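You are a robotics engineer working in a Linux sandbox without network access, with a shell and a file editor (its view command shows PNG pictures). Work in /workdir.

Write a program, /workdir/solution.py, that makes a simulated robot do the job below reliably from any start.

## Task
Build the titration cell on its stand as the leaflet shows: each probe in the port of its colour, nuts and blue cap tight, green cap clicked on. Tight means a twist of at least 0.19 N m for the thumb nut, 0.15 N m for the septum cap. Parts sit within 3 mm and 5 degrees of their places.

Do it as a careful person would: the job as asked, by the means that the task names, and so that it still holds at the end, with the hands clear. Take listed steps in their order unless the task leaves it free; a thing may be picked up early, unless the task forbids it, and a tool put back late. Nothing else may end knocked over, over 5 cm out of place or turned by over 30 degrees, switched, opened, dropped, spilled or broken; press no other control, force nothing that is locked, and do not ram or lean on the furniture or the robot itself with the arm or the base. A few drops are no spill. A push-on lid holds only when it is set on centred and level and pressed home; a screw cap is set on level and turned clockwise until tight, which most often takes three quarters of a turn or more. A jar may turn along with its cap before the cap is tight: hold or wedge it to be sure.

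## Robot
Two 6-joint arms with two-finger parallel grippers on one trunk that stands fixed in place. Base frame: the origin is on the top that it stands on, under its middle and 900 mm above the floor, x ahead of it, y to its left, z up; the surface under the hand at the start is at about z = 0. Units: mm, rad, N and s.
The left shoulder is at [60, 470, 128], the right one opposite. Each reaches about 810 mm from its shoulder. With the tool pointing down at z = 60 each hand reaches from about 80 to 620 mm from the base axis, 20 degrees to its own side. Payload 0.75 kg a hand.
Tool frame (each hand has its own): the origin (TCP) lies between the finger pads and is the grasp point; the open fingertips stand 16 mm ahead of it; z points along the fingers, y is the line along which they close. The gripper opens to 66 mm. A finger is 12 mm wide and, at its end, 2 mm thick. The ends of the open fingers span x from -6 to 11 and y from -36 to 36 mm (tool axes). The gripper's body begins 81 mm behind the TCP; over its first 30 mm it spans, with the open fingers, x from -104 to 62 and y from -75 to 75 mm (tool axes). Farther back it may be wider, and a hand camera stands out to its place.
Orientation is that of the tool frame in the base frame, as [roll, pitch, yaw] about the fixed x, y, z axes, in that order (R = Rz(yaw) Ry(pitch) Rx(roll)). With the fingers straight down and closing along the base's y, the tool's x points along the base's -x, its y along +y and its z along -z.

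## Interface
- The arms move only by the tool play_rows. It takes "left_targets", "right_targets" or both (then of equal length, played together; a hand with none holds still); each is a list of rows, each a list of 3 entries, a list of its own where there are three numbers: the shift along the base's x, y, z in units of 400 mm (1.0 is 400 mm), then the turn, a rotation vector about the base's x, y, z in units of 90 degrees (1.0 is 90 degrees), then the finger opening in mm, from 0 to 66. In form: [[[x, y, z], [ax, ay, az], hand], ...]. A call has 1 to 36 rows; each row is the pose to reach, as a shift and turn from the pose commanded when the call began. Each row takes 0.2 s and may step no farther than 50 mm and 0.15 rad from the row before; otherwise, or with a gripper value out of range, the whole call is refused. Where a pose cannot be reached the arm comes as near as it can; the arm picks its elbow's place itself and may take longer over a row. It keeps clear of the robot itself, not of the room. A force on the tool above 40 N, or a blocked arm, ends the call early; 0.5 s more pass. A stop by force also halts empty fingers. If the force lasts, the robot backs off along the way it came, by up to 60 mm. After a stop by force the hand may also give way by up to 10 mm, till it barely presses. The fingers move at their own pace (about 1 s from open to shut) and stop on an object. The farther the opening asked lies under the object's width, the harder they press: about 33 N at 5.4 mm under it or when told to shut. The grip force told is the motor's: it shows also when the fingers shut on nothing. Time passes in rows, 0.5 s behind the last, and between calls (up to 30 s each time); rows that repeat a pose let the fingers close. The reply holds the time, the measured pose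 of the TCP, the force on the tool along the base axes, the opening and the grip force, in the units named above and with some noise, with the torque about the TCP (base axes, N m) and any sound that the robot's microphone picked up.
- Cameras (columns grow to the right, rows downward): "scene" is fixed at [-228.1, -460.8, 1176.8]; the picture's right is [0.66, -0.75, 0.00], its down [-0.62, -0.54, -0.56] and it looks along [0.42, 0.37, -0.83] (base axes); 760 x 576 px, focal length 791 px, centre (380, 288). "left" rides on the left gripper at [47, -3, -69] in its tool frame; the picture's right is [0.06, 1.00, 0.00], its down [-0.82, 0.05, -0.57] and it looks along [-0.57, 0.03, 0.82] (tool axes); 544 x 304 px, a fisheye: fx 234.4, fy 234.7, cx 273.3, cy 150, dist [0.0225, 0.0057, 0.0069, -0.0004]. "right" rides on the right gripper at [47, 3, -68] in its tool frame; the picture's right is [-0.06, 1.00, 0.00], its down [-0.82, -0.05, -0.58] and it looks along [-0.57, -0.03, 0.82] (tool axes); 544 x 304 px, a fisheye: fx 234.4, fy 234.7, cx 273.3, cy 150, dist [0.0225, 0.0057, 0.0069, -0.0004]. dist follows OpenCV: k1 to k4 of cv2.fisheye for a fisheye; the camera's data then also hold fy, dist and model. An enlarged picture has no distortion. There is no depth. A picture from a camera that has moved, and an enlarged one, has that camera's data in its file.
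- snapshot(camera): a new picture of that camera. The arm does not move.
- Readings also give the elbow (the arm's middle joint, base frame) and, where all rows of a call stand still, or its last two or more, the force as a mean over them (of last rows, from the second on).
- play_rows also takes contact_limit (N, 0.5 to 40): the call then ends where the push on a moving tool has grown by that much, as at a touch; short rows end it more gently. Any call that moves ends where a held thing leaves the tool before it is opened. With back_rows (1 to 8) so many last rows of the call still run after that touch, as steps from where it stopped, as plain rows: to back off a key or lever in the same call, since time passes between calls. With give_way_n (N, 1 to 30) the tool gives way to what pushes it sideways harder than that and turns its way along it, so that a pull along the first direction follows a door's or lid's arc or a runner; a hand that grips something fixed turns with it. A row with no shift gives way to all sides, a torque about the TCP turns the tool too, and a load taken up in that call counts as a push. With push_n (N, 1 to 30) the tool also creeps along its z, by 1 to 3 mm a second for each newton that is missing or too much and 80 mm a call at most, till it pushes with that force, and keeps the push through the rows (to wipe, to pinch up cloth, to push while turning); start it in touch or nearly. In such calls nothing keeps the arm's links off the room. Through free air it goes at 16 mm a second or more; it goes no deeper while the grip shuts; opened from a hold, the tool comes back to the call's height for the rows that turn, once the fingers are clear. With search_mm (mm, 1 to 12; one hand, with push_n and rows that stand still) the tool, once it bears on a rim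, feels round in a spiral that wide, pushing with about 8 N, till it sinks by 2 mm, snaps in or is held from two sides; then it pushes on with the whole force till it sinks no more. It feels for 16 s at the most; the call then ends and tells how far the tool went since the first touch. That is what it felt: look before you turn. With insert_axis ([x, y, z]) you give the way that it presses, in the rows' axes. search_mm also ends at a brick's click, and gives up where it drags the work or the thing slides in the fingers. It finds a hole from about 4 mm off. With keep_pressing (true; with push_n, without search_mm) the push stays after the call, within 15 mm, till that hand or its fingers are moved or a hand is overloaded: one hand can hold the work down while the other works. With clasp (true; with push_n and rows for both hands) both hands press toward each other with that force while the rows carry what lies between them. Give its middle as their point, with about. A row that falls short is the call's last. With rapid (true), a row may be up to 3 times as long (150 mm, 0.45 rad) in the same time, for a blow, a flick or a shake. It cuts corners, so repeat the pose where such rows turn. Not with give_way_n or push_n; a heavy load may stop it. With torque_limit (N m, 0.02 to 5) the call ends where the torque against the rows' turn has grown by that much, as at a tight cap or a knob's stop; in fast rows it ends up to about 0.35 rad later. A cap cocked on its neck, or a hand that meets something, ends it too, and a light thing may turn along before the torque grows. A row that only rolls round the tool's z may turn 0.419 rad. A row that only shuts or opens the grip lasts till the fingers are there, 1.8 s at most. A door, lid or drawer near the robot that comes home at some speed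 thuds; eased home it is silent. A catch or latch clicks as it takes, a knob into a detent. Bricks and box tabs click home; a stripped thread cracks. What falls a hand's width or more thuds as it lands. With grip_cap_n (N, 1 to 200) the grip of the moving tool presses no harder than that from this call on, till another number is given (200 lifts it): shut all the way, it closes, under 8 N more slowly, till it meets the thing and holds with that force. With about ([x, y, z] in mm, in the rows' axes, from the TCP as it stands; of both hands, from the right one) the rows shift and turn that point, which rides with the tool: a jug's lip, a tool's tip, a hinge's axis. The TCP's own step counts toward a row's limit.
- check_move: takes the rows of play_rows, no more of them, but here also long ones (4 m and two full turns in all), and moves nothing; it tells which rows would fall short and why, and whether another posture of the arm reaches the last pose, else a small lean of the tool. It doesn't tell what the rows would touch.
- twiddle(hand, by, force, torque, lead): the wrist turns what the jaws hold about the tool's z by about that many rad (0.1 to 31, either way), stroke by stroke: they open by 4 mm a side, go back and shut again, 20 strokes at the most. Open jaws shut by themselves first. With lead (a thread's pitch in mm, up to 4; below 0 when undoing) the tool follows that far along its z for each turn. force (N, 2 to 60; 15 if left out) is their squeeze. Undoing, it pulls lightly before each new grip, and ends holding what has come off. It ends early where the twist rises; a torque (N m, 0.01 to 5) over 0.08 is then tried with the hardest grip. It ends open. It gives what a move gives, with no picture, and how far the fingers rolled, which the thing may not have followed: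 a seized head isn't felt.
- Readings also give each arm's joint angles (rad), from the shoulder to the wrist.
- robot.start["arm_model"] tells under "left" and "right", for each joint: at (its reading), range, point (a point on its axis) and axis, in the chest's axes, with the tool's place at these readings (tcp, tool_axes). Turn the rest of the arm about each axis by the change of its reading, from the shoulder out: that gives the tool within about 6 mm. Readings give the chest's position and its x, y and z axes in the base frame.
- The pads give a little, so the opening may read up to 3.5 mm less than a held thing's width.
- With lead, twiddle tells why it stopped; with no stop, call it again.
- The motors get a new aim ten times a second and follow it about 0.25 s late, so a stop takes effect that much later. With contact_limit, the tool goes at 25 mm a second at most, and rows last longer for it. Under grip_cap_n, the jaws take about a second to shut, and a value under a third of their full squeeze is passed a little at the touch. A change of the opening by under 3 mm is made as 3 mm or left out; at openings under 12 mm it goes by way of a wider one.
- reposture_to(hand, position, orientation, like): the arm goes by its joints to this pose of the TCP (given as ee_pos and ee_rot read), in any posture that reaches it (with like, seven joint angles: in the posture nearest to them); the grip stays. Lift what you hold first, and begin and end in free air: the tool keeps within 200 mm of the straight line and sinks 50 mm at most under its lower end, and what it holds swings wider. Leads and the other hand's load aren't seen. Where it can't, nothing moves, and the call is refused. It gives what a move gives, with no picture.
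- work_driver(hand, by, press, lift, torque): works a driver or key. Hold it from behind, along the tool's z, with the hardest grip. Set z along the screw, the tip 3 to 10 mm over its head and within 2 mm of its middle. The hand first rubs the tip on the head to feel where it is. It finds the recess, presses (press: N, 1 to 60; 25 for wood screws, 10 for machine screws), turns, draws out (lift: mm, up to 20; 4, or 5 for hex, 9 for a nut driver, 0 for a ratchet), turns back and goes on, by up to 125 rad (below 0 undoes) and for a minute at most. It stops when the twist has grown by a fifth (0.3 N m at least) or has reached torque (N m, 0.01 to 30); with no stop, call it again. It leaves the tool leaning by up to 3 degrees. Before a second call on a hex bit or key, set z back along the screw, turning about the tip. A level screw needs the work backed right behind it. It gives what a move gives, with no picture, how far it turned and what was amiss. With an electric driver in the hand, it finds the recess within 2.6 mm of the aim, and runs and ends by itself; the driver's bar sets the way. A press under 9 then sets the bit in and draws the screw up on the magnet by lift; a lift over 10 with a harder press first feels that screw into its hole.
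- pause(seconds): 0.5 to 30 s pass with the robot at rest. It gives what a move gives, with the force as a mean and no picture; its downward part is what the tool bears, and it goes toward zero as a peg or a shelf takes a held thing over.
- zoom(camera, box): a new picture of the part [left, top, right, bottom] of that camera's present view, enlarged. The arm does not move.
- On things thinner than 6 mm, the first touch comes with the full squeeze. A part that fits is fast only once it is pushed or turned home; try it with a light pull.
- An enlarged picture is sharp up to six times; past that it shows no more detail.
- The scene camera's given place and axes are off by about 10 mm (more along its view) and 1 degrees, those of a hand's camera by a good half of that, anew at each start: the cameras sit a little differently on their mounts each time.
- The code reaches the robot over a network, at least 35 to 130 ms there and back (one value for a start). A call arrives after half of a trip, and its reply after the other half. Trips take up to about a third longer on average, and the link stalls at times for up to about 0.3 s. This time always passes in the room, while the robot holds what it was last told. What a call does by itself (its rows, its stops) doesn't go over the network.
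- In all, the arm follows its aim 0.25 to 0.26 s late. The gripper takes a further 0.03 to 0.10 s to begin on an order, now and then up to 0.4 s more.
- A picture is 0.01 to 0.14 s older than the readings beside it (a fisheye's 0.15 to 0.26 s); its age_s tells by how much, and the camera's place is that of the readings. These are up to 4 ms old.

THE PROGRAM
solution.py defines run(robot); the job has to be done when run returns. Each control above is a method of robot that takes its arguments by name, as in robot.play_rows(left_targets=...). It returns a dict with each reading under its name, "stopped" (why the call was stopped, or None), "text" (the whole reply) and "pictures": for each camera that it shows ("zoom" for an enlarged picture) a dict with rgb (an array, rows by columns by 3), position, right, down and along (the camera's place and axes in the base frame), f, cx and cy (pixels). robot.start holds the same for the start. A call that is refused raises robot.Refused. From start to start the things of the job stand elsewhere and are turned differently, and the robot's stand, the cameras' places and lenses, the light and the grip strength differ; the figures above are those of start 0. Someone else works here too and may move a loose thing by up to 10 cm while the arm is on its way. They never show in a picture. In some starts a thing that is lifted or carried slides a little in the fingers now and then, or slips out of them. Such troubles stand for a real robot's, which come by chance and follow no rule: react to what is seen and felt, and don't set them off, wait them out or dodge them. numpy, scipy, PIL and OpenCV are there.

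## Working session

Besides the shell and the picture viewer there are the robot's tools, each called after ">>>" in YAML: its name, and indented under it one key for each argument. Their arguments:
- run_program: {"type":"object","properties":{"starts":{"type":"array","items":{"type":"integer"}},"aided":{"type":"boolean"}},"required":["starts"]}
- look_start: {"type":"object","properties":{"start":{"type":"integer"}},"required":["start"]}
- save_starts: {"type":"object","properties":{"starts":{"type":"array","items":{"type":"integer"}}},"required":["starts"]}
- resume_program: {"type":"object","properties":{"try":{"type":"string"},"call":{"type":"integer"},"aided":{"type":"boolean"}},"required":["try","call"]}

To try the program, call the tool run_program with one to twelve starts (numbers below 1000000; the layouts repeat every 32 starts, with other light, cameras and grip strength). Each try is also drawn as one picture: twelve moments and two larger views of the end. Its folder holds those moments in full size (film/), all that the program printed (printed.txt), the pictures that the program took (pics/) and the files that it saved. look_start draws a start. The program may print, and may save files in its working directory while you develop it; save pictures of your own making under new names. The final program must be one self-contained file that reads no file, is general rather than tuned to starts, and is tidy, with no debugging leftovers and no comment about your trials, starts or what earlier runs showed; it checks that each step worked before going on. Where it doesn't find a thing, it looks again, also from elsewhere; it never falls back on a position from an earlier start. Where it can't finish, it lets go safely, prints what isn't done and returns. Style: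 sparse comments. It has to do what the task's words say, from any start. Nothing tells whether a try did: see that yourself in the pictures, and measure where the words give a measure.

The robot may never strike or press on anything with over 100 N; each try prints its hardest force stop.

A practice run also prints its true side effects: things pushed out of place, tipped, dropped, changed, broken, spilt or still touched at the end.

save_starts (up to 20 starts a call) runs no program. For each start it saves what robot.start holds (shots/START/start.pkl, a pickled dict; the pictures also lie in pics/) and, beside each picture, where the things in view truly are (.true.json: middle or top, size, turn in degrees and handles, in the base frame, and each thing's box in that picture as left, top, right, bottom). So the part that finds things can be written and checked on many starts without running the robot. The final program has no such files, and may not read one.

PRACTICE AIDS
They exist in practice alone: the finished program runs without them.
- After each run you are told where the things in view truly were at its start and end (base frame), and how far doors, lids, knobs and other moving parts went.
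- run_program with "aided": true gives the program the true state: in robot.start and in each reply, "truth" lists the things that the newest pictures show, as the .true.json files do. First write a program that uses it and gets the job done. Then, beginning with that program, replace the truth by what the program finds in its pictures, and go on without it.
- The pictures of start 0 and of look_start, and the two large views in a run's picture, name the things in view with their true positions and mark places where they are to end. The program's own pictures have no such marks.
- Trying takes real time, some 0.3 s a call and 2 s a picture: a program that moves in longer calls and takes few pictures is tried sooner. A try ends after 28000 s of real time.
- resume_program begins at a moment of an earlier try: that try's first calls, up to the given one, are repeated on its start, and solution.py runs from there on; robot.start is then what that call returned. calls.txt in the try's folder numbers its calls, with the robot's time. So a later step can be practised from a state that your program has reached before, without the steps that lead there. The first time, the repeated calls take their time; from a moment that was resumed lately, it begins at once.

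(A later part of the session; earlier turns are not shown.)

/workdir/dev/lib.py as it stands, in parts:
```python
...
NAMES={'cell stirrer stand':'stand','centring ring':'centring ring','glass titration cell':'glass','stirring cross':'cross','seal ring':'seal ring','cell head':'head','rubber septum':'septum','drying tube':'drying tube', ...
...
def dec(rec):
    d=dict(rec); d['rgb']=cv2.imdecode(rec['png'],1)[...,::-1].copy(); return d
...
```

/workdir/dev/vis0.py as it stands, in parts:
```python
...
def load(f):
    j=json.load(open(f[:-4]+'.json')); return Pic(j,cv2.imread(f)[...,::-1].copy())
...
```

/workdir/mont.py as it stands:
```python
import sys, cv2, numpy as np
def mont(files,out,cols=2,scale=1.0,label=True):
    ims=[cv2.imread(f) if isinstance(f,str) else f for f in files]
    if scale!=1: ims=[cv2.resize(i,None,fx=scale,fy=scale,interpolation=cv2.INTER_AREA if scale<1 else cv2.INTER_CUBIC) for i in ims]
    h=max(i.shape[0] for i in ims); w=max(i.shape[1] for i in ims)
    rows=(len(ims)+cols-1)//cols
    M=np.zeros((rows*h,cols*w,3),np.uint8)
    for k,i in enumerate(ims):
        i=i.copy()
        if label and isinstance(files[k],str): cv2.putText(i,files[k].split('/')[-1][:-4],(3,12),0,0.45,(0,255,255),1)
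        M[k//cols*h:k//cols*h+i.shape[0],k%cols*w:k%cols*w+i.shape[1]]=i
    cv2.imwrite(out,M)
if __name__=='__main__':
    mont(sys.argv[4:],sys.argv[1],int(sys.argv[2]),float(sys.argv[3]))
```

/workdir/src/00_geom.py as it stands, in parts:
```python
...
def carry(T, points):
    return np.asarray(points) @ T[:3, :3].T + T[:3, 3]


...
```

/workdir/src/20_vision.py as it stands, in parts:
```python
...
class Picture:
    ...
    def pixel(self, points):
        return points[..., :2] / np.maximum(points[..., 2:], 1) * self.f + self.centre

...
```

>>> run_program:
  starts: [0,1,2,3,4,7,8,10,12,15,16,17]
  aided: true

```text
start 0: the program ran to its end; ended at 56 s after 55 calls; force stops 0; side effects: none; picture: runs/008_start0/film.png
truly, at the start (base frame, mm): cell stirrer stand middle [424.0, 162.0, 77.0], turned 167.0 degrees; centring ring middle [255.0, 153.0, 8.0], turned -71.0 degrees; glass titration cell middle [170.0, 322.0, 41.0], turned -117.0 degrees; stirring cross middle [361.0, -236.0, 8.0], turned -178.0 degrees; seal ring middle [299.0, 481.0, 6.0], turned 94.0 degrees; cell head middle [473.0, 504.0, 16.0], turned 111.0 degrees; rubber septum middle [184.0, -289.0, 7.0], turned -110.0 degrees; drying tube middle [412.0, -74.0, 101.0], turned -93.0 degrees; platinum electrode middle [407.0, -174.0, 67.0], turned -93.0 degrees; dosing tip middle [409.0, -124.0, 63.0], turned -93.0 degrees; drain tube middle [414.0, -24.0, 63.0], turned -93.0 degrees; thumb nut middle [262.0, -265.0, 9.0], turned 75.0 degrees; thumb nut middle [605.0, -212.0, 9.0], turned 133.0 degrees; thumb nut middle [355.0, -156.0, 13.0], turned 99.0 degrees; septum cap middle [290.0, 41.0, 13.0], turned -113.0 degrees; vent cap middle [71.0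, -138.0, 10.0], turned 128.0 degrees
truly, at the end (base frame, mm): cell stirrer stand middle [424.0, 162.0, 77.0], turned 167.0 degrees; centring ring middle [255.0, 153.0, 8.0], turned -71.0 degrees; glass titration cell middle [170.0, 322.0, 41.0], turned -117.0 degrees; stirring cross middle [361.0, -236.0, 8.0], turned -178.0 degrees; seal ring middle [299.0, 481.0, 6.0], turned 94.0 degrees; cell head middle [473.0, 504.0, 16.0], turned 111.0 degrees; rubber septum middle [184.0, -289.0, 7.0], turned -110.0 degrees; drying tube middle [412.0, -74.0, 101.0], turned -93.0 degrees; platinum electrode middle [407.0, -174.0, 67.0], turned -93.0 degrees; dosing tip middle [409.0, -124.0, 63.0], turned -93.0 degrees; drain tube middle [414.0, -24.0, 63.0], turned -93.0 degrees; thumb nut middle [262.0, -265.0, 9.0], turned 75.0 degrees; thumb nut middle [605.0, -212.0, 9.0], turned 133.0 degrees; thumb nut middle [355.0, -156.0, 13.0], turned 99.0 degrees; septum cap middle [290.0, 41.0, 13.0], turned -113.0 degrees; vent cap middle [71.0, -138.0, 10.0], turned 128.0 degrees

start 1: the program ran to its end; ended at 54 s after 55 calls; force stops 0; side effects: none; picture: runs/008_start1/film.png
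truly, at the start (base frame, mm): cell stirrer stand middle [271.0, 177.0, 77.0], turned -88.0 degrees; centring ring middle [402.0, 342.0, 8.0], turned -102.0 degrees; glass titration cell middle [119.0, 302.0, 41.0], turned 87.0 degrees; stirring cross middle [525.0, -226.0, 6.0], turned 74.0 degrees; seal ring middle [214.0, 567.0, 6.0], turned 103.0 degrees; cell head middle [388.0, 509.0, 16.0], turned 91.0 degrees; rubber septum middle [528.0, 129.0, 7.0], turned 14.0 degrees; drying tube middle [410.0, -65.0, 101.0], turned -89.0 degrees; platinum electrode middle [412.0, -165.0, 67.0], turned -89.0 degrees; dosing tip middle [411.0, -115.0, 63.0], turned -89.0 degrees; drain tube middle [410.0, -15.0, 63.0], turned -89.0 degrees; thumb nut middle [425.0, 230.0, 9.0], turned 57.0 degrees; thumb nut middle [82.0, -9.0, 9.0], turned 109.0 degrees; thumb nut middle [423.0, -302.0, 9.0], turned -2.0 degrees; septum cap middle [212.0, -143.0, 13.0], turned 132.0 degrees; vent cap middle [266.0, -134.0, 14.0], turned 8.0 degrees
truly, at the end (base frame, mm): cell stirrer stand middle [271.0, 177.0, 77.0], turned -88.0 degrees; centring ring middle [402.0, 342.0, 8.0], turned -102.0 degrees; glass titration cell middle [119.0, 302.0, 41.0], turned 87.0 degrees; stirring cross middle [525.0, -226.0, 6.0], turned 74.0 degrees; seal ring middle [214.0, 567.0, 6.0], turned 103.0 degrees; cell head middle [388.0, 509.0, 16.0], turned 91.0 degrees; rubber septum middle [528.0, 129.0, 7.0], turned 14.0 degrees; drying tube middle [410.0, -65.0, 101.0], turned -89.0 degrees; platinum electrode middle [412.0, -165.0, 67.0], turned -89.0 degrees; dosing tip middle [411.0, -115.0, 63.0], turned -89.0 degrees; drain tube middle [410.0, -15.0, 63.0], turned -89.0 degrees; thumb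 nut middle [425.0, 230.0, 9.0], turned 57.0 degrees; thumb nut middle [82.0, -9.0, 9.0], turned 109.0 degrees; thumb nut middle [423.0, -302.0, 9.0], turned -2.0 degrees; septum cap middle [212.0, -143.0, 13.0], turned 132.0 degrees; vent cap middle [266.0, -134.0, 14.0], turned 8.0 degrees

start 2: the program ran to its end; ended at 55 s after 55 calls; force stops 0; side effects: none; picture: runs/008_start2/film.png
truly, at the start (base frame, mm): cell stirrer stand middle [263.0, 71.0, 77.0], turned -101.0 degrees; centring ring middle [406.0, 256.0, 8.0], turned -82.0 degrees; glass titration cell middle [117.0, 260.0, 41.0], turned -178.0 degrees; stirring cross middle [480.0, -227.0, 6.0], turned -135.0 degrees; seal ring middle [252.0, 351.0, 6.0], turned -123.0 degrees; cell head middle [437.0, 438.0, 16.0], turned 10.0 degrees; rubber septum middle [191.0, -193.0, 7.0], turned 87.0 degrees; drying tube middle [420.0, -170.0, 101.0], turned -90.0 degrees; platinum electrode middle [420.0, -270.0, 67.0], turned -90.0 degrees; dosing tip middle [420.0, -220.0, 63.0], turned -90.0 degrees; drain tube middle [420.0, -120.0, 63.0], turned -90.0 degrees; thumb nut middle [492.0, -7.0, 9.0], turned -108.0 degrees; thumb nut middle [263.0, -347.0, 9.0], turned 21.0 degrees; thumb nut middle [173.0, -67.0, 9.0], turned 134.0 degrees; septum cap middle [494.0, 59.0, 11.0], turned 76.0 degrees; vent cap middle [316.0, -79.0, 14.0], turned 53.0 degrees
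truly, at the end (base frame, mm): cell stirrer stand middle [263.0, 71.0, 77.0], turned -101.0 degrees; centring ring middle [406.0, 256.0, 8.0], turned -82.0 degrees; glass titration cell middle [117.0, 260.0, 41.0], turned -178.0 degrees; stirring cross middle [480.0, -227.0, 6.0], turned -135.0 degrees; seal ring middle [252.0, 351.0, 6.0], turned -123.0 degrees; cell head middle [437.0, 438.0, 16.0], turned 10.0 degrees; rubber septum middle [191.0, -193.0, 7.0], turned 87.0 degrees; drying tube middle [420.0, -170.0, 101.0], turned -90.0 degrees; platinum electrode middle [420.0, -270.0, 67.0], turned -90.0 degrees; dosing tip middle [420.0, -220.0, 63.0], turned -90.0 degrees; drain tube middle [420.0, -120.0, 63.0], turned -90.0 degrees; thumb nut middle [492.0, -7.0, 9.0], turned -108.0 degrees; thumb nut middle [263.0, -347.0, 9.0], turned 21.0 degrees; thumb nut middle [173.0, -67.0, 9.0], turned 134.0 degrees; septum cap middle [494.0, 59.0, 11.0], turned 76.0 degrees; vent cap middle [316.0, -79.0, 14.0], turned 53.0 degrees

start 3: the program ran to its end; ended at 56 s after 55 calls; force stops 0; side effects: none; picture: runs/008_start3/film.png
truly, at the start (base frame, mm): cell stirrer stand middle [709.0, -124.0, 77.0], turned -100.0 degrees; centring ring middle [390.0, -239.0, 8.0], turned -123.0 degrees; glass titration cell middle [736.0, -301.0, 41.0], turned -177.0 degrees; stirring cross middle [487.0, -179.0, 6.0], turned -105.0 degrees; seal ring middle [583.0, -406.0, 6.0], turned 101.0 degrees; cell head middle [418.0, -394.0, 16.0], turned 174.0 degrees; rubber septum middle [539.0, 89.0, 11.0], turned -127.0 degrees; drying tube middle [483.0, 142.0, 101.0], turned 83.0 degrees; platinum electrode middle [495.0, 241.0,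 67.0], turned 83.0 degrees; dosing tip middle [489.0, 192.0, 63.0], turned 83.0 degrees; drain tube middle [476.0, 92.0, 63.0], turned 83.0 degrees; thumb nut middle [553.0, -113.0, 9.0], turned 96.0 degrees; thumb nut middle [377.0, 204.0, 9.0], turned -38.0 degrees; thumb nut middle [461.0, -50.0, 9.0], turned 37.0 degrees; septum cap middle [392.0, -33.0, 11.0], turned 78.0 degrees; vent cap middle [396.0, -109.0, 10.0], turned 50.0 degrees
truly, at the end (base frame, mm): cell stirrer stand middle [709.0, -124.0, 77.0], turned -100.0 degrees; centring ring middle [390.0, -239.0, 8.0], turned -123.0 degrees; glass titration cell middle [736.0, -301.0, 41.0], turned -177.0 degrees; stirring cross middle [487.0, -179.0, 6.0], turned -105.0 degrees; seal ring middle [583.0, -406.0, 6.0], turned 101.0 degrees; cell head middle [418.0, -394.0, 16.0], turned 174.0 degrees; rubber septum middle [539.0, 89.0, 11.0], turned -127.0 degrees; drying tube middle [483.0, 142.0, 101.0], turned 83.0 degrees; platinum electrode middle [495.0, 241.0, 67.0], turned 83.0 degrees; dosing tip middle [489.0, 192.0, 63.0], turned 83.0 degrees; drain tube middle [476.0, 92.0, 63.0], turned 83.0 degrees; thumb nut middle [553.0, -113.0, 9.0], turned 96.0 degrees; thumb nut middle [377.0, 204.0, 9.0], turned -38.0 degrees; thumb nut middle [461.0, -50.0, 9.0], turned 37.0 degrees; septum cap middle [392.0, -33.0, 11.0], turned 78.0 degrees; vent cap middle [396.0, -109.0, 10.0], turned 50.0 degrees

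start 4: the program ran to its end; ended at 59 s after 55 calls; force stops 0; side effects: none; picture: runs/008_start4/film.png
truly, at the start (base frame, mm): cell stirrer stand middle [545.0, -100.0, 77.0], turned 90.0 degrees; centring ring middle [384.0, -143.0, 8.0], turned 30.0 degrees; glass titration cell middle [423.0, -276.0, 41.0], turned 153.0 degrees; stirring cross middle [703.0, 65.0, 6.0], turned -68.0 degrees; seal ring middle [677.0, -423.0, 6.0], turned 115.0 degrees; cell head middle [442.0, -458.0, 16.0], turned 134.0 degrees; rubber septum middle [417.0, -12.0, 7.0], turned 1.0 degrees; drying tube middle [430.0, 120.0, 101.0], turned 90.0 degrees; platinum electrode middle [430.0, 220.0, 67.0], turned 90.0 degrees; dosing tip middle [430.0, 170.0, 63.0], turned 90.0 degrees; drain tube middle [430.0, 70.0, 63.0], turned 90.0 degrees; thumb nut middle [643.0, -265.0, 9.0], turned -146.0 degrees; thumb nut middle [558.0, 267.0, 13.0], turned -103.0 degrees; thumb nut middle [382.0, 353.0, 9.0], turned -107.0 degrees; septum cap middle [316.0, 136.0, 11.0], turned 75.0 degrees; vent cap middle [356.0, -49.0, 10.0], turned 63.0 degrees
truly, at the end (base frame, mm): cell stirrer stand middle [545.0, -100.0, 77.0], turned 90.0 degrees; centring ring middle [384.0, -143.0, 8.0], turned 30.0 degrees; glass titration cell middle [423.0, -276.0, 41.0], turned 153.0 degrees; stirring cross middle [703.0, 65.0, 6.0], turned -68.0 degrees; seal ring middle [677.0, -423.0, 6.0], turned 115.0 degrees; cell head middle [442.0, -458.0, 16.0], turned 134.0 degrees; rubber septum middle [417.0, -12.0, 7.0], turned 1.0 degrees; drying tube middle [430.0, 120.0, 101.0], turned 90.0 degrees; platinum electrode middle [430.0, 220.0, 67.0], turned 90.0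 degrees; dosing tip middle [430.0, 170.0, 63.0], turned 90.0 degrees; drain tube middle [430.0, 70.0, 63.0], turned 90.0 degrees; thumb nut middle [643.0, -265.0, 9.0], turned -146.0 degrees; thumb nut middle [558.0, 267.0, 13.0], turned -103.0 degrees; thumb nut middle [382.0, 353.0, 9.0], turned -107.0 degrees; septum cap middle [316.0, 136.0, 11.0], turned 75.0 degrees; vent cap middle [356.0, -49.0, 10.0], turned 63.0 degrees

start 7: the program ran to its end; ended at 54 s after 55 calls; force stops 0; side effects: none; picture: runs/008_start7/film.png
truly, at the start (base frame, mm): cell stirrer stand middle [286.0, -42.0, 77.0], turned -177.0 degrees; centring ring middle [473.0, -64.0, 8.0], turned 98.0 degrees; glass titration cell middle [236.0, 148.0, 41.0], turned 94.0 degrees; stirring cross middle [628.0, -345.0, 6.0], turned -140.0 degrees; seal ring middle [97.0, 304.0, 6.0], turned -105.0 degrees; cell head middle [544.0, 295.0, 16.0], turned -17.0 degrees; rubber septum middle [415.0, 42.0, 7.0], turned 147.0 degrees; drying tube middle [427.0, -276.0, 101.0], turned -91.0 degrees; platinum electrode middle [425.0, -376.0, 67.0], turned -91.0 degrees; dosing tip middle [426.0, -326.0, 63.0], turned -91.0 degrees; drain tube middle [428.0, -226.0, 63.0], turned -91.0 degrees; thumb nut middle [227.0, -409.0, 9.0], turned -85.0 degrees; thumb nut middle [87.0, -328.0, 9.0], turned 76.0 degrees; thumb nut middle [55.0, -185.0, 9.0], turned -60.0 degrees; septum cap middle [330.0, -217.0, 15.0], turned 20.0 degrees; vent cap middle [179.0, -170.0, 10.0], turned 79.0 degrees
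truly, at the end (base frame, mm): cell stirrer stand middle [286.0, -42.0, 77.0], turned -177.0 degrees; centring ring middle [473.0, -64.0, 8.0], turned 98.0 degrees; glass titration cell middle [236.0, 148.0, 41.0], turned 94.0 degrees; stirring cross middle [628.0, -345.0, 6.0], turned -140.0 degrees; seal ring middle [97.0, 304.0, 6.0], turned -105.0 degrees; cell head middle [544.0, 295.0, 16.0], turned -17.0 degrees; rubber septum middle [415.0, 42.0, 7.0], turned 147.0 degrees; drying tube middle [427.0, -276.0, 101.0], turned -91.0 degrees; platinum electrode middle [425.0, -376.0, 67.0], turned -91.0 degrees; dosing tip middle [426.0, -326.0, 63.0], turned -91.0 degrees; drain tube middle [428.0, -226.0, 63.0], turned -91.0 degrees; thumb nut middle [227.0, -409.0, 9.0], turned -85.0 degrees; thumb nut middle [87.0, -328.0, 9.0], turned 76.0 degrees; thumb nut middle [55.0, -185.0, 9.0], turned -60.0 degrees; septum cap middle [330.0, -217.0, 15.0], turned 20.0 degrees; vent cap middle [179.0, -170.0, 10.0], turned 79.0 degrees

start 8: the program ran to its end; ended at 60 s after 55 calls; force stops 0; side effects: none; picture: runs/008_start8/film.png
truly, at the start (base frame, mm): cell stirrer stand middle [180.0, 132.0, 77.0], turned 87.0 degrees; centring ring middle [466.0, 238.0, 8.0], turned -153.0 degrees; glass titration cell middle [275.0, 350.0, 41.0], turned -100.0 degrees; stirring cross middle [355.0, 181.0, 6.0], turned -124.0 degrees; seal ring middle [219.0, 502.0, 6.0], turned 140.0 degrees; cell head middle [444.0, 431.0, 16.0], turned -50.0 degrees; rubber septum middle [281.0, 256.0, 7.0], turned -135.0 degrees; drying tube middle [420.0, -70.0, 101.0], turned -90.0 degrees; platinum electrode middle [420.0, -170.0, 67.0],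 turned -90.0 degrees; dosing tip middle [420.0, -120.0, 63.0], turned -90.0 degrees; drain tube middle [420.0, -20.0, 63.0], turned -90.0 degrees; thumb nut middle [284.0, -9.0, 13.0], turned -112.0 degrees; thumb nut middle [184.0, -71.0, 9.0], turned -78.0 degrees; thumb nut middle [251.0, -263.0, 9.0], turned -109.0 degrees; septum cap middle [499.0, 60.0, 11.0], turned -3.0 degrees; vent cap middle [540.0, -72.0, 10.0], turned 133.0 degrees
truly, at the end (base frame, mm): cell stirrer stand middle [180.0, 132.0, 77.0], turned 87.0 degrees; centring ring middle [466.0, 238.0, 8.0], turned -153.0 degrees; glass titration cell middle [275.0, 350.0, 41.0], turned -100.0 degrees; stirring cross middle [355.0, 181.0, 6.0], turned -124.0 degrees; seal ring middle [219.0, 502.0, 6.0], turned 140.0 degrees; cell head middle [444.0, 431.0, 16.0], turned -50.0 degrees; rubber septum middle [281.0, 256.0, 7.0], turned -135.0 degrees; drying tube middle [420.0, -70.0, 101.0], turned -90.0 degrees; platinum electrode middle [420.0, -170.0, 67.0], turned -90.0 degrees; dosing tip middle [420.0, -120.0, 63.0], turned -90.0 degrees; drain tube middle [420.0, -20.0, 63.0], turned -90.0 degrees; thumb nut middle [284.0, -9.0, 13.0], turned -112.0 degrees; thumb nut middle [184.0, -71.0, 9.0], turned -78.0 degrees; thumb nut middle [251.0, -263.0, 9.0], turned -109.0 degrees; septum cap middle [499.0, 60.0, 11.0], turned -3.0 degrees; vent cap middle [540.0, -72.0, 10.0], turned 133.0 degrees

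start 10: the program ran to its end; ended at 53 s after 55 calls; force stops 0; side effects: none; picture: runs/008_start10/film.png
truly, at the start (base frame, mm): cell stirrer stand middle [305.0, -50.0, 77.0], turned -90.0 degrees; centring ring middle [473.0, -88.0, 8.0], turned -63.0 degrees; glass titration cell middle [206.0, 121.0, 41.0], turned -41.0 degrees; stirring cross middle [158.0, -129.0, 6.0], turned -146.0 degrees; seal ring middle [174.0, 321.0, 6.0], turned 56.0 degrees; cell head middle [416.0, 334.0, 16.0], turned 90.0 degrees; rubber septum middle [412.0, 144.0, 7.0], turned -44.0 degrees; drying tube middle [410.0, -284.0, 101.0], turned -85.0 degrees; platinum electrode middle [419.0, -383.0, 67.0], turned -85.0 degrees; dosing tip middle [414.0, -334.0, 63.0], turned -85.0 degrees; drain tube middle [405.0, -234.0, 63.0], turned -85.0 degrees; thumb nut middle [494.0, -287.0, 9.0], turned -180.0 degrees; thumb nut middle [548.0, -351.0, 9.0], turned 174.0 degrees; thumb nut middle [239.0, -297.0, 13.0], turned 32.0 degrees; septum cap middle [141.0, -213.0, 11.0], turned -35.0 degrees; vent cap middle [362.0, -394.0, 14.0], turned 82.0 degrees
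truly, at the end (base frame, mm): cell stirrer stand middle [305.0, -50.0, 77.0], turned -90.0 degrees; centring ring middle [473.0, -88.0, 8.0], turned -63.0 degrees; glass titration cell middle [206.0, 121.0, 41.0], turned -41.0 degrees; stirring cross middle [158.0, -129.0, 6.0], turned -146.0 degrees; seal ring middle [174.0, 321.0, 6.0], turned 56.0 degrees; cell head middle [416.0, 334.0, 16.0], turned 90.0 degrees; rubber septum middle [412.0, 144.0, 7.0], turned -44.0 degrees; drying tube middle [410.0, -284.0, 101.0], turned -85.0 degrees; platinum electrode middle [419.0, -383.0, 67.0], turned -85.0 degrees; dosing tip middle [414.0, -334.0, 63.0], turned -85.0 degrees; drain tube middle [405.0, -234.0, 63.0], turned -85.0 degrees; thumb nut middle [494.0, -287.0, 9.0], turned -180.0 degrees; thumb nut middle [548.0, -351.0, 9.0], turned 174.0 degrees; thumb nut middle [239.0, -297.0, 13.0], turned 32.0 degrees; septum cap middle [141.0, -213.0, 11.0], turned -35.0 degrees; vent cap middle [362.0, -394.0, 14.0], turned 82.0 degrees

start 12: the program ran to its end; ended at 57 s after 55 calls; force stops 0; side effects: none; picture: runs/008_start12/film.png
truly, at the start (base frame, mm): cell stirrer stand middle [279.0, 44.0, 77.0], turned -80.0 degrees; centring ring middle [366.0, 289.0, 8.0], turned 55.0 degrees; glass titration cell middle [89.0, 126.0, 41.0], turned -66.0 degrees; stirring cross middle [450.0, 181.0, 6.0], turned 27.0 degrees; seal ring middle [239.0, 475.0, 6.0], turned 92.0 degrees; cell head middle [567.0, 393.0, 16.0], turned 2.0 degrees; rubber septum middle [194.0, -191.0, 7.0], turned -180.0 degrees; drying tube middle [427.0, -165.0, 101.0], turned -90.0 degrees; platinum electrode middle [428.0, -265.0, 67.0],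 turned -90.0 degrees; dosing tip middle [427.0, -215.0, 63.0], turned -90.0 degrees; drain tube middle [427.0, -115.0, 63.0], turned -90.0 degrees; thumb nut middle [263.0, -92.0, 13.0], turned 63.0 degrees; thumb nut middle [381.0, -144.0, 13.0], turned -78.0 degrees; thumb nut middle [205.0, -277.0, 9.0], turned -50.0 degrees; septum cap middle [384.0, -407.0, 11.0], turned -121.0 degrees; vent cap middle [483.0, 10.0, 10.0], turned 167.0 degrees
truly, at the end (base frame, mm): cell stirrer stand middle [279.0, 44.0, 77.0], turned -80.0 degrees; centring ring middle [366.0, 289.0, 8.0], turned 55.0 degrees; glass titration cell middle [89.0, 126.0, 41.0], turned -66.0 degrees; stirring cross middle [450.0, 181.0, 6.0], turned 27.0 degrees; seal ring middle [239.0, 475.0, 6.0], turned 92.0 degrees; cell head middle [567.0, 393.0, 16.0], turned 2.0 degrees; rubber septum middle [194.0, -191.0, 7.0], turned -180.0 degrees; drying tube middle [427.0, -165.0, 101.0], turned -90.0 degrees; platinum electrode middle [428.0, -265.0, 67.0], turned -90.0 degrees; dosing tip middle [427.0, -215.0, 63.0], turned -90.0 degrees; drain tube middle [427.0, -115.0, 63.0], turned -90.0 degrees; thumb nut middle [263.0, -92.0, 13.0], turned 63.0 degrees; thumb nut middle [381.0, -144.0, 13.0], turned -78.0 degrees; thumb nut middle [205.0, -277.0, 9.0], turned -50.0 degrees; septum cap middle [384.0, -407.0, 11.0], turned -121.0 degrees; vent cap middle [483.0, 10.0, 10.0], turned 167.0 degrees

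start 15: the program ran to its end; ended at 57 s after 55 calls; force stops 0; side effects: none; picture: runs/008_start15/film.png
truly, at the start (base frame, mm): cell stirrer stand middle [730.0, -148.0, 77.0], turned -104.0 degrees; centring ring middle [428.0, -310.0, 8.0], turned -75.0 degrees; glass titration cell middle [390.0, -163.0, 41.0], turned 54.0 degrees; stirring cross middle [621.0, 217.0, 9.0], turned 142.0 degrees; seal ring middle [677.0, -441.0, 6.0], turned -108.0 degrees; cell head middle [470.0, -523.0, 16.0], turned -146.0 degrees; rubber septum middle [583.0, -138.0, 7.0], turned -115.0 degrees; drying tube middle [416.0, 117.0, 101.0], turned 87.0 degrees; platinum electrode middle [421.0, 217.0, 67.0], turned 87.0 degrees; dosing tip middle [418.0, 167.0, 63.0], turned 87.0 degrees; drain tube middle [414.0, 67.0, 63.0], turned 87.0 degrees; thumb nut middle [556.0, 342.0, 9.0], turned 84.0 degrees; thumb nut middle [505.0, 253.0, 13.0], turned -43.0 degrees; thumb nut middle [656.0, 125.0, 9.0], turned -2.0 degrees; septum cap middle [471.0, 153.0, 15.0], turned 5.0 degrees; vent cap middle [448.0, 335.0, 10.0], turned 79.0 degrees
truly, at the end (base frame, mm): cell stirrer stand middle [730.0, -148.0, 77.0], turned -104.0 degrees; centring ring middle [428.0, -310.0, 8.0], turned -75.0 degrees; glass titration cell middle [390.0, -163.0, 41.0], turned 54.0 degrees; stirring cross middle [621.0, 217.0, 9.0], turned 142.0 degrees; seal ring middle [677.0, -441.0, 6.0], turned -108.0 degrees; cell head middle [470.0, -523.0, 16.0], turned -146.0 degrees; rubber septum middle [583.0, -138.0, 7.0], turned -115.0 degrees; drying tube middle [416.0, 117.0, 101.0], turned 87.0 degrees; platinum electrode middle [421.0, 217.0, 67.0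], turned 87.0 degrees; dosing tip middle [418.0, 167.0, 63.0], turned 87.0 degrees; drain tube middle [414.0, 67.0, 63.0], turned 87.0 degrees; thumb nut middle [556.0, 342.0, 9.0], turned 84.0 degrees; thumb nut middle [505.0, 253.0, 13.0], turned -43.0 degrees; thumb nut middle [656.0, 125.0, 9.0], turned -2.0 degrees; septum cap middle [471.0, 153.0, 15.0], turned 5.0 degrees; vent cap middle [448.0, 335.0, 10.0], turned 79.0 degrees

start 16: the program ran to its end; ended at 59 s after 55 calls; force stops 0; side effects: none; picture: runs/008_start16/film.png
truly, at the start (base frame, mm): cell stirrer stand middle [255.0, 161.0, 77.0], turned 11.0 degrees; centring ring middle [438.0, 244.0, 8.0], turned 121.0 degrees; glass titration cell middle [70.0, 235.0, 41.0], turned -102.0 degrees; stirring cross middle [293.0, -264.0, 6.0], turned 160.0 degrees; seal ring middle [232.0, 458.0, 6.0], turned -85.0 degrees; cell head middle [447.0, 546.0, 16.0], turned -36.0 degrees; rubber septum middle [487.0, 138.0, 7.0], turned -157.0 degrees; drying tube middle [379.0, -62.0, 101.0], turned -91.0 degrees; platinum electrode middle [377.0, -162.0, 67.0], turned -91.0 degrees; dosing tip middle [378.0, -112.0, 63.0], turned -91.0 degrees; drain tube middle [380.0, -12.0, 63.0], turned -91.0 degrees; thumb nut middle [490.0, 87.0, 9.0], turned 165.0 degrees; thumb nut middle [507.0, -48.0, 9.0], turned -34.0 degrees; thumb nut middle [234.0, 7.0, 13.0], turned -136.0 degrees; septum cap middle [211.0, -106.0, 15.0], turned 63.0 degrees; vent cap middle [200.0, -58.0, 14.0], turned -177.0 degrees
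truly, at the end (base frame, mm): cell stirrer stand middle [255.0, 161.0, 77.0], turned 11.0 degrees; centring ring middle [438.0, 244.0, 8.0], turned 121.0 degrees; glass titration cell middle [70.0, 235.0, 41.0], turned -102.0 degrees; stirring cross middle [293.0, -264.0, 6.0], turned 160.0 degrees; seal ring middle [232.0, 458.0, 6.0], turned -85.0 degrees; cell head middle [447.0, 546.0, 16.0], turned -36.0 degrees; rubber septum middle [487.0, 138.0, 7.0], turned -157.0 degrees; drying tube middle [379.0, -62.0, 101.0], turned -91.0 degrees; platinum electrode middle [377.0, -162.0, 67.0], turned -91.0 degrees; dosing tip middle [378.0, -112.0, 63.0], turned -91.0 degrees; drain tube middle [380.0, -12.0, 63.0], turned -91.0 degrees; thumb nut middle [490.0, 87.0, 9.0], turned 165.0 degrees; thumb nut middle [507.0, -48.0, 9.0], turned -34.0 degrees; thumb nut middle [234.0, 7.0, 13.0], turned -136.0 degrees; septum cap middle [211.0, -106.0, 15.0], turned 63.0 degrees; vent cap middle [200.0, -58.0, 14.0], turned -177.0 degrees

start 17: the program ran to its end; ended at 57 s after 55 calls; force stops 0; side effects: none; picture: runs/008_start17/film.png
truly, at the start (base frame, mm): cell stirrer stand middle [646.0, 14.0, 77.0], turned 2.0 degrees; centring ring middle [390.0, -155.0, 8.0], turned -38.0 degrees; glass titration cell middle [724.0, -181.0, 41.0], turned 43.0 degrees; stirring cross middle [397.0, -1.0, 6.0], turned 56.0 degrees; seal ring middle [692.0, -381.0, 6.0], turned -107.0 degrees; cell head middle [406.0, -414.0, 16.0], turned -41.0 degrees; rubber septum middle [534.0, 336.0, 11.0], turned 38.0 degrees; drying tube middle [430.0, 220.0, 101.0], turned 90.0 degrees; platinum electrode middle [430.0, 320.0, 67.0], turned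 90.0 degrees; dosing tip middle [430.0, 270.0, 63.0], turned 90.0 degrees; drain tube middle [430.0, 170.0, 63.0], turned 90.0 degrees; thumb nut middle [221.0, 225.0, 9.0], turned 45.0 degrees; thumb nut middle [459.0, -11.0, 9.0], turned -65.0 degrees; thumb nut middle [511.0, 125.0, 13.0], turned -103.0 degrees; septum cap middle [568.0, 473.0, 11.0], turned -162.0 degrees; vent cap middle [315.0, 326.0, 10.0], turned -88.0 degrees
truly, at the end (base frame, mm): cell stirrer stand middle [646.0, 14.0, 77.0], turned 2.0 degrees; centring ring middle [390.0, -155.0, 8.0], turned -38.0 degrees; glass titration cell middle [724.0, -181.0, 41.0], turned 43.0 degrees; stirring cross middle [397.0, -1.0, 6.0], turned 56.0 degrees; seal ring middle [692.0, -381.0, 6.0], turned -107.0 degrees; cell head middle [406.0, -414.0, 16.0], turned -41.0 degrees; rubber septum middle [534.0, 336.0, 11.0], turned 38.0 degrees; drying tube middle [430.0, 220.0, 101.0], turned 90.0 degrees; platinum electrode middle [430.0, 320.0, 67.0], turned 90.0 degrees; dosing tip middle [430.0, 270.0, 63.0], turned 90.0 degrees; drain tube middle [430.0, 170.0, 63.0], turned 90.0 degrees; thumb nut middle [221.0, 225.0, 9.0], turned 45.0 degrees; thumb nut middle [459.0, -11.0, 9.0], turned -65.0 degrees; thumb nut middle [511.0, 125.0, 13.0], turned -103.0 degrees; septum cap middle [568.0, 473.0, 11.0], turned -162.0 degrees; vent cap middle [315.0, 326.0, 10.0], turned -88.0 degrees
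```

```bash
cd /workdir/dev; cat > m3.py <<'E'
from lib import *
def shots(name):
    for d in sorted(glob.glob('../runs/00[68]_start*')):
        D=pickle.load(open(d+'/log.pkl','rb'))
        for r in D['scene']:
            if 'truth' in r and NAMES[r['tag']]==name: yield d,r
if __name__=='__main__':
  ims=[]
  for n,ks in [('stand',[8,9]),('glass',[8,9]),('drying tube',[8,9]),('electrode',[8,9]),('green cap',[2,8]),('cross',[2,8])]:
    L=list(shots(n))
    L.sort(key=lambda e:-abs(e[1]['along'][2]))
    for d,r in (L[-2],L[-4]) if n not in('green cap','cross') else (L[-2],L[3]):
        im=cv2.imdecode(r['png'],1); p=Picture(dec(r),np.ones(3)); c=p.pixel(carry(inv(p.stated),np.array(r['truth']['centre'])))
        h=max(max(r['truth']['size'])*.6,32)*p.f/norm(np.array(r['truth']['centre'])-r['position']); k=230/h
        ims.append(cv2.warpAffine(im,np.array([[k,0,230-k*c[0]],[0,k,230-k*c[1]]]),(460,460),flags=cv2.INTER_CUBIC))
  mont(ims,'../tmp/a.png',4)
E
python3 m3.py
```

```text
(no output)
```

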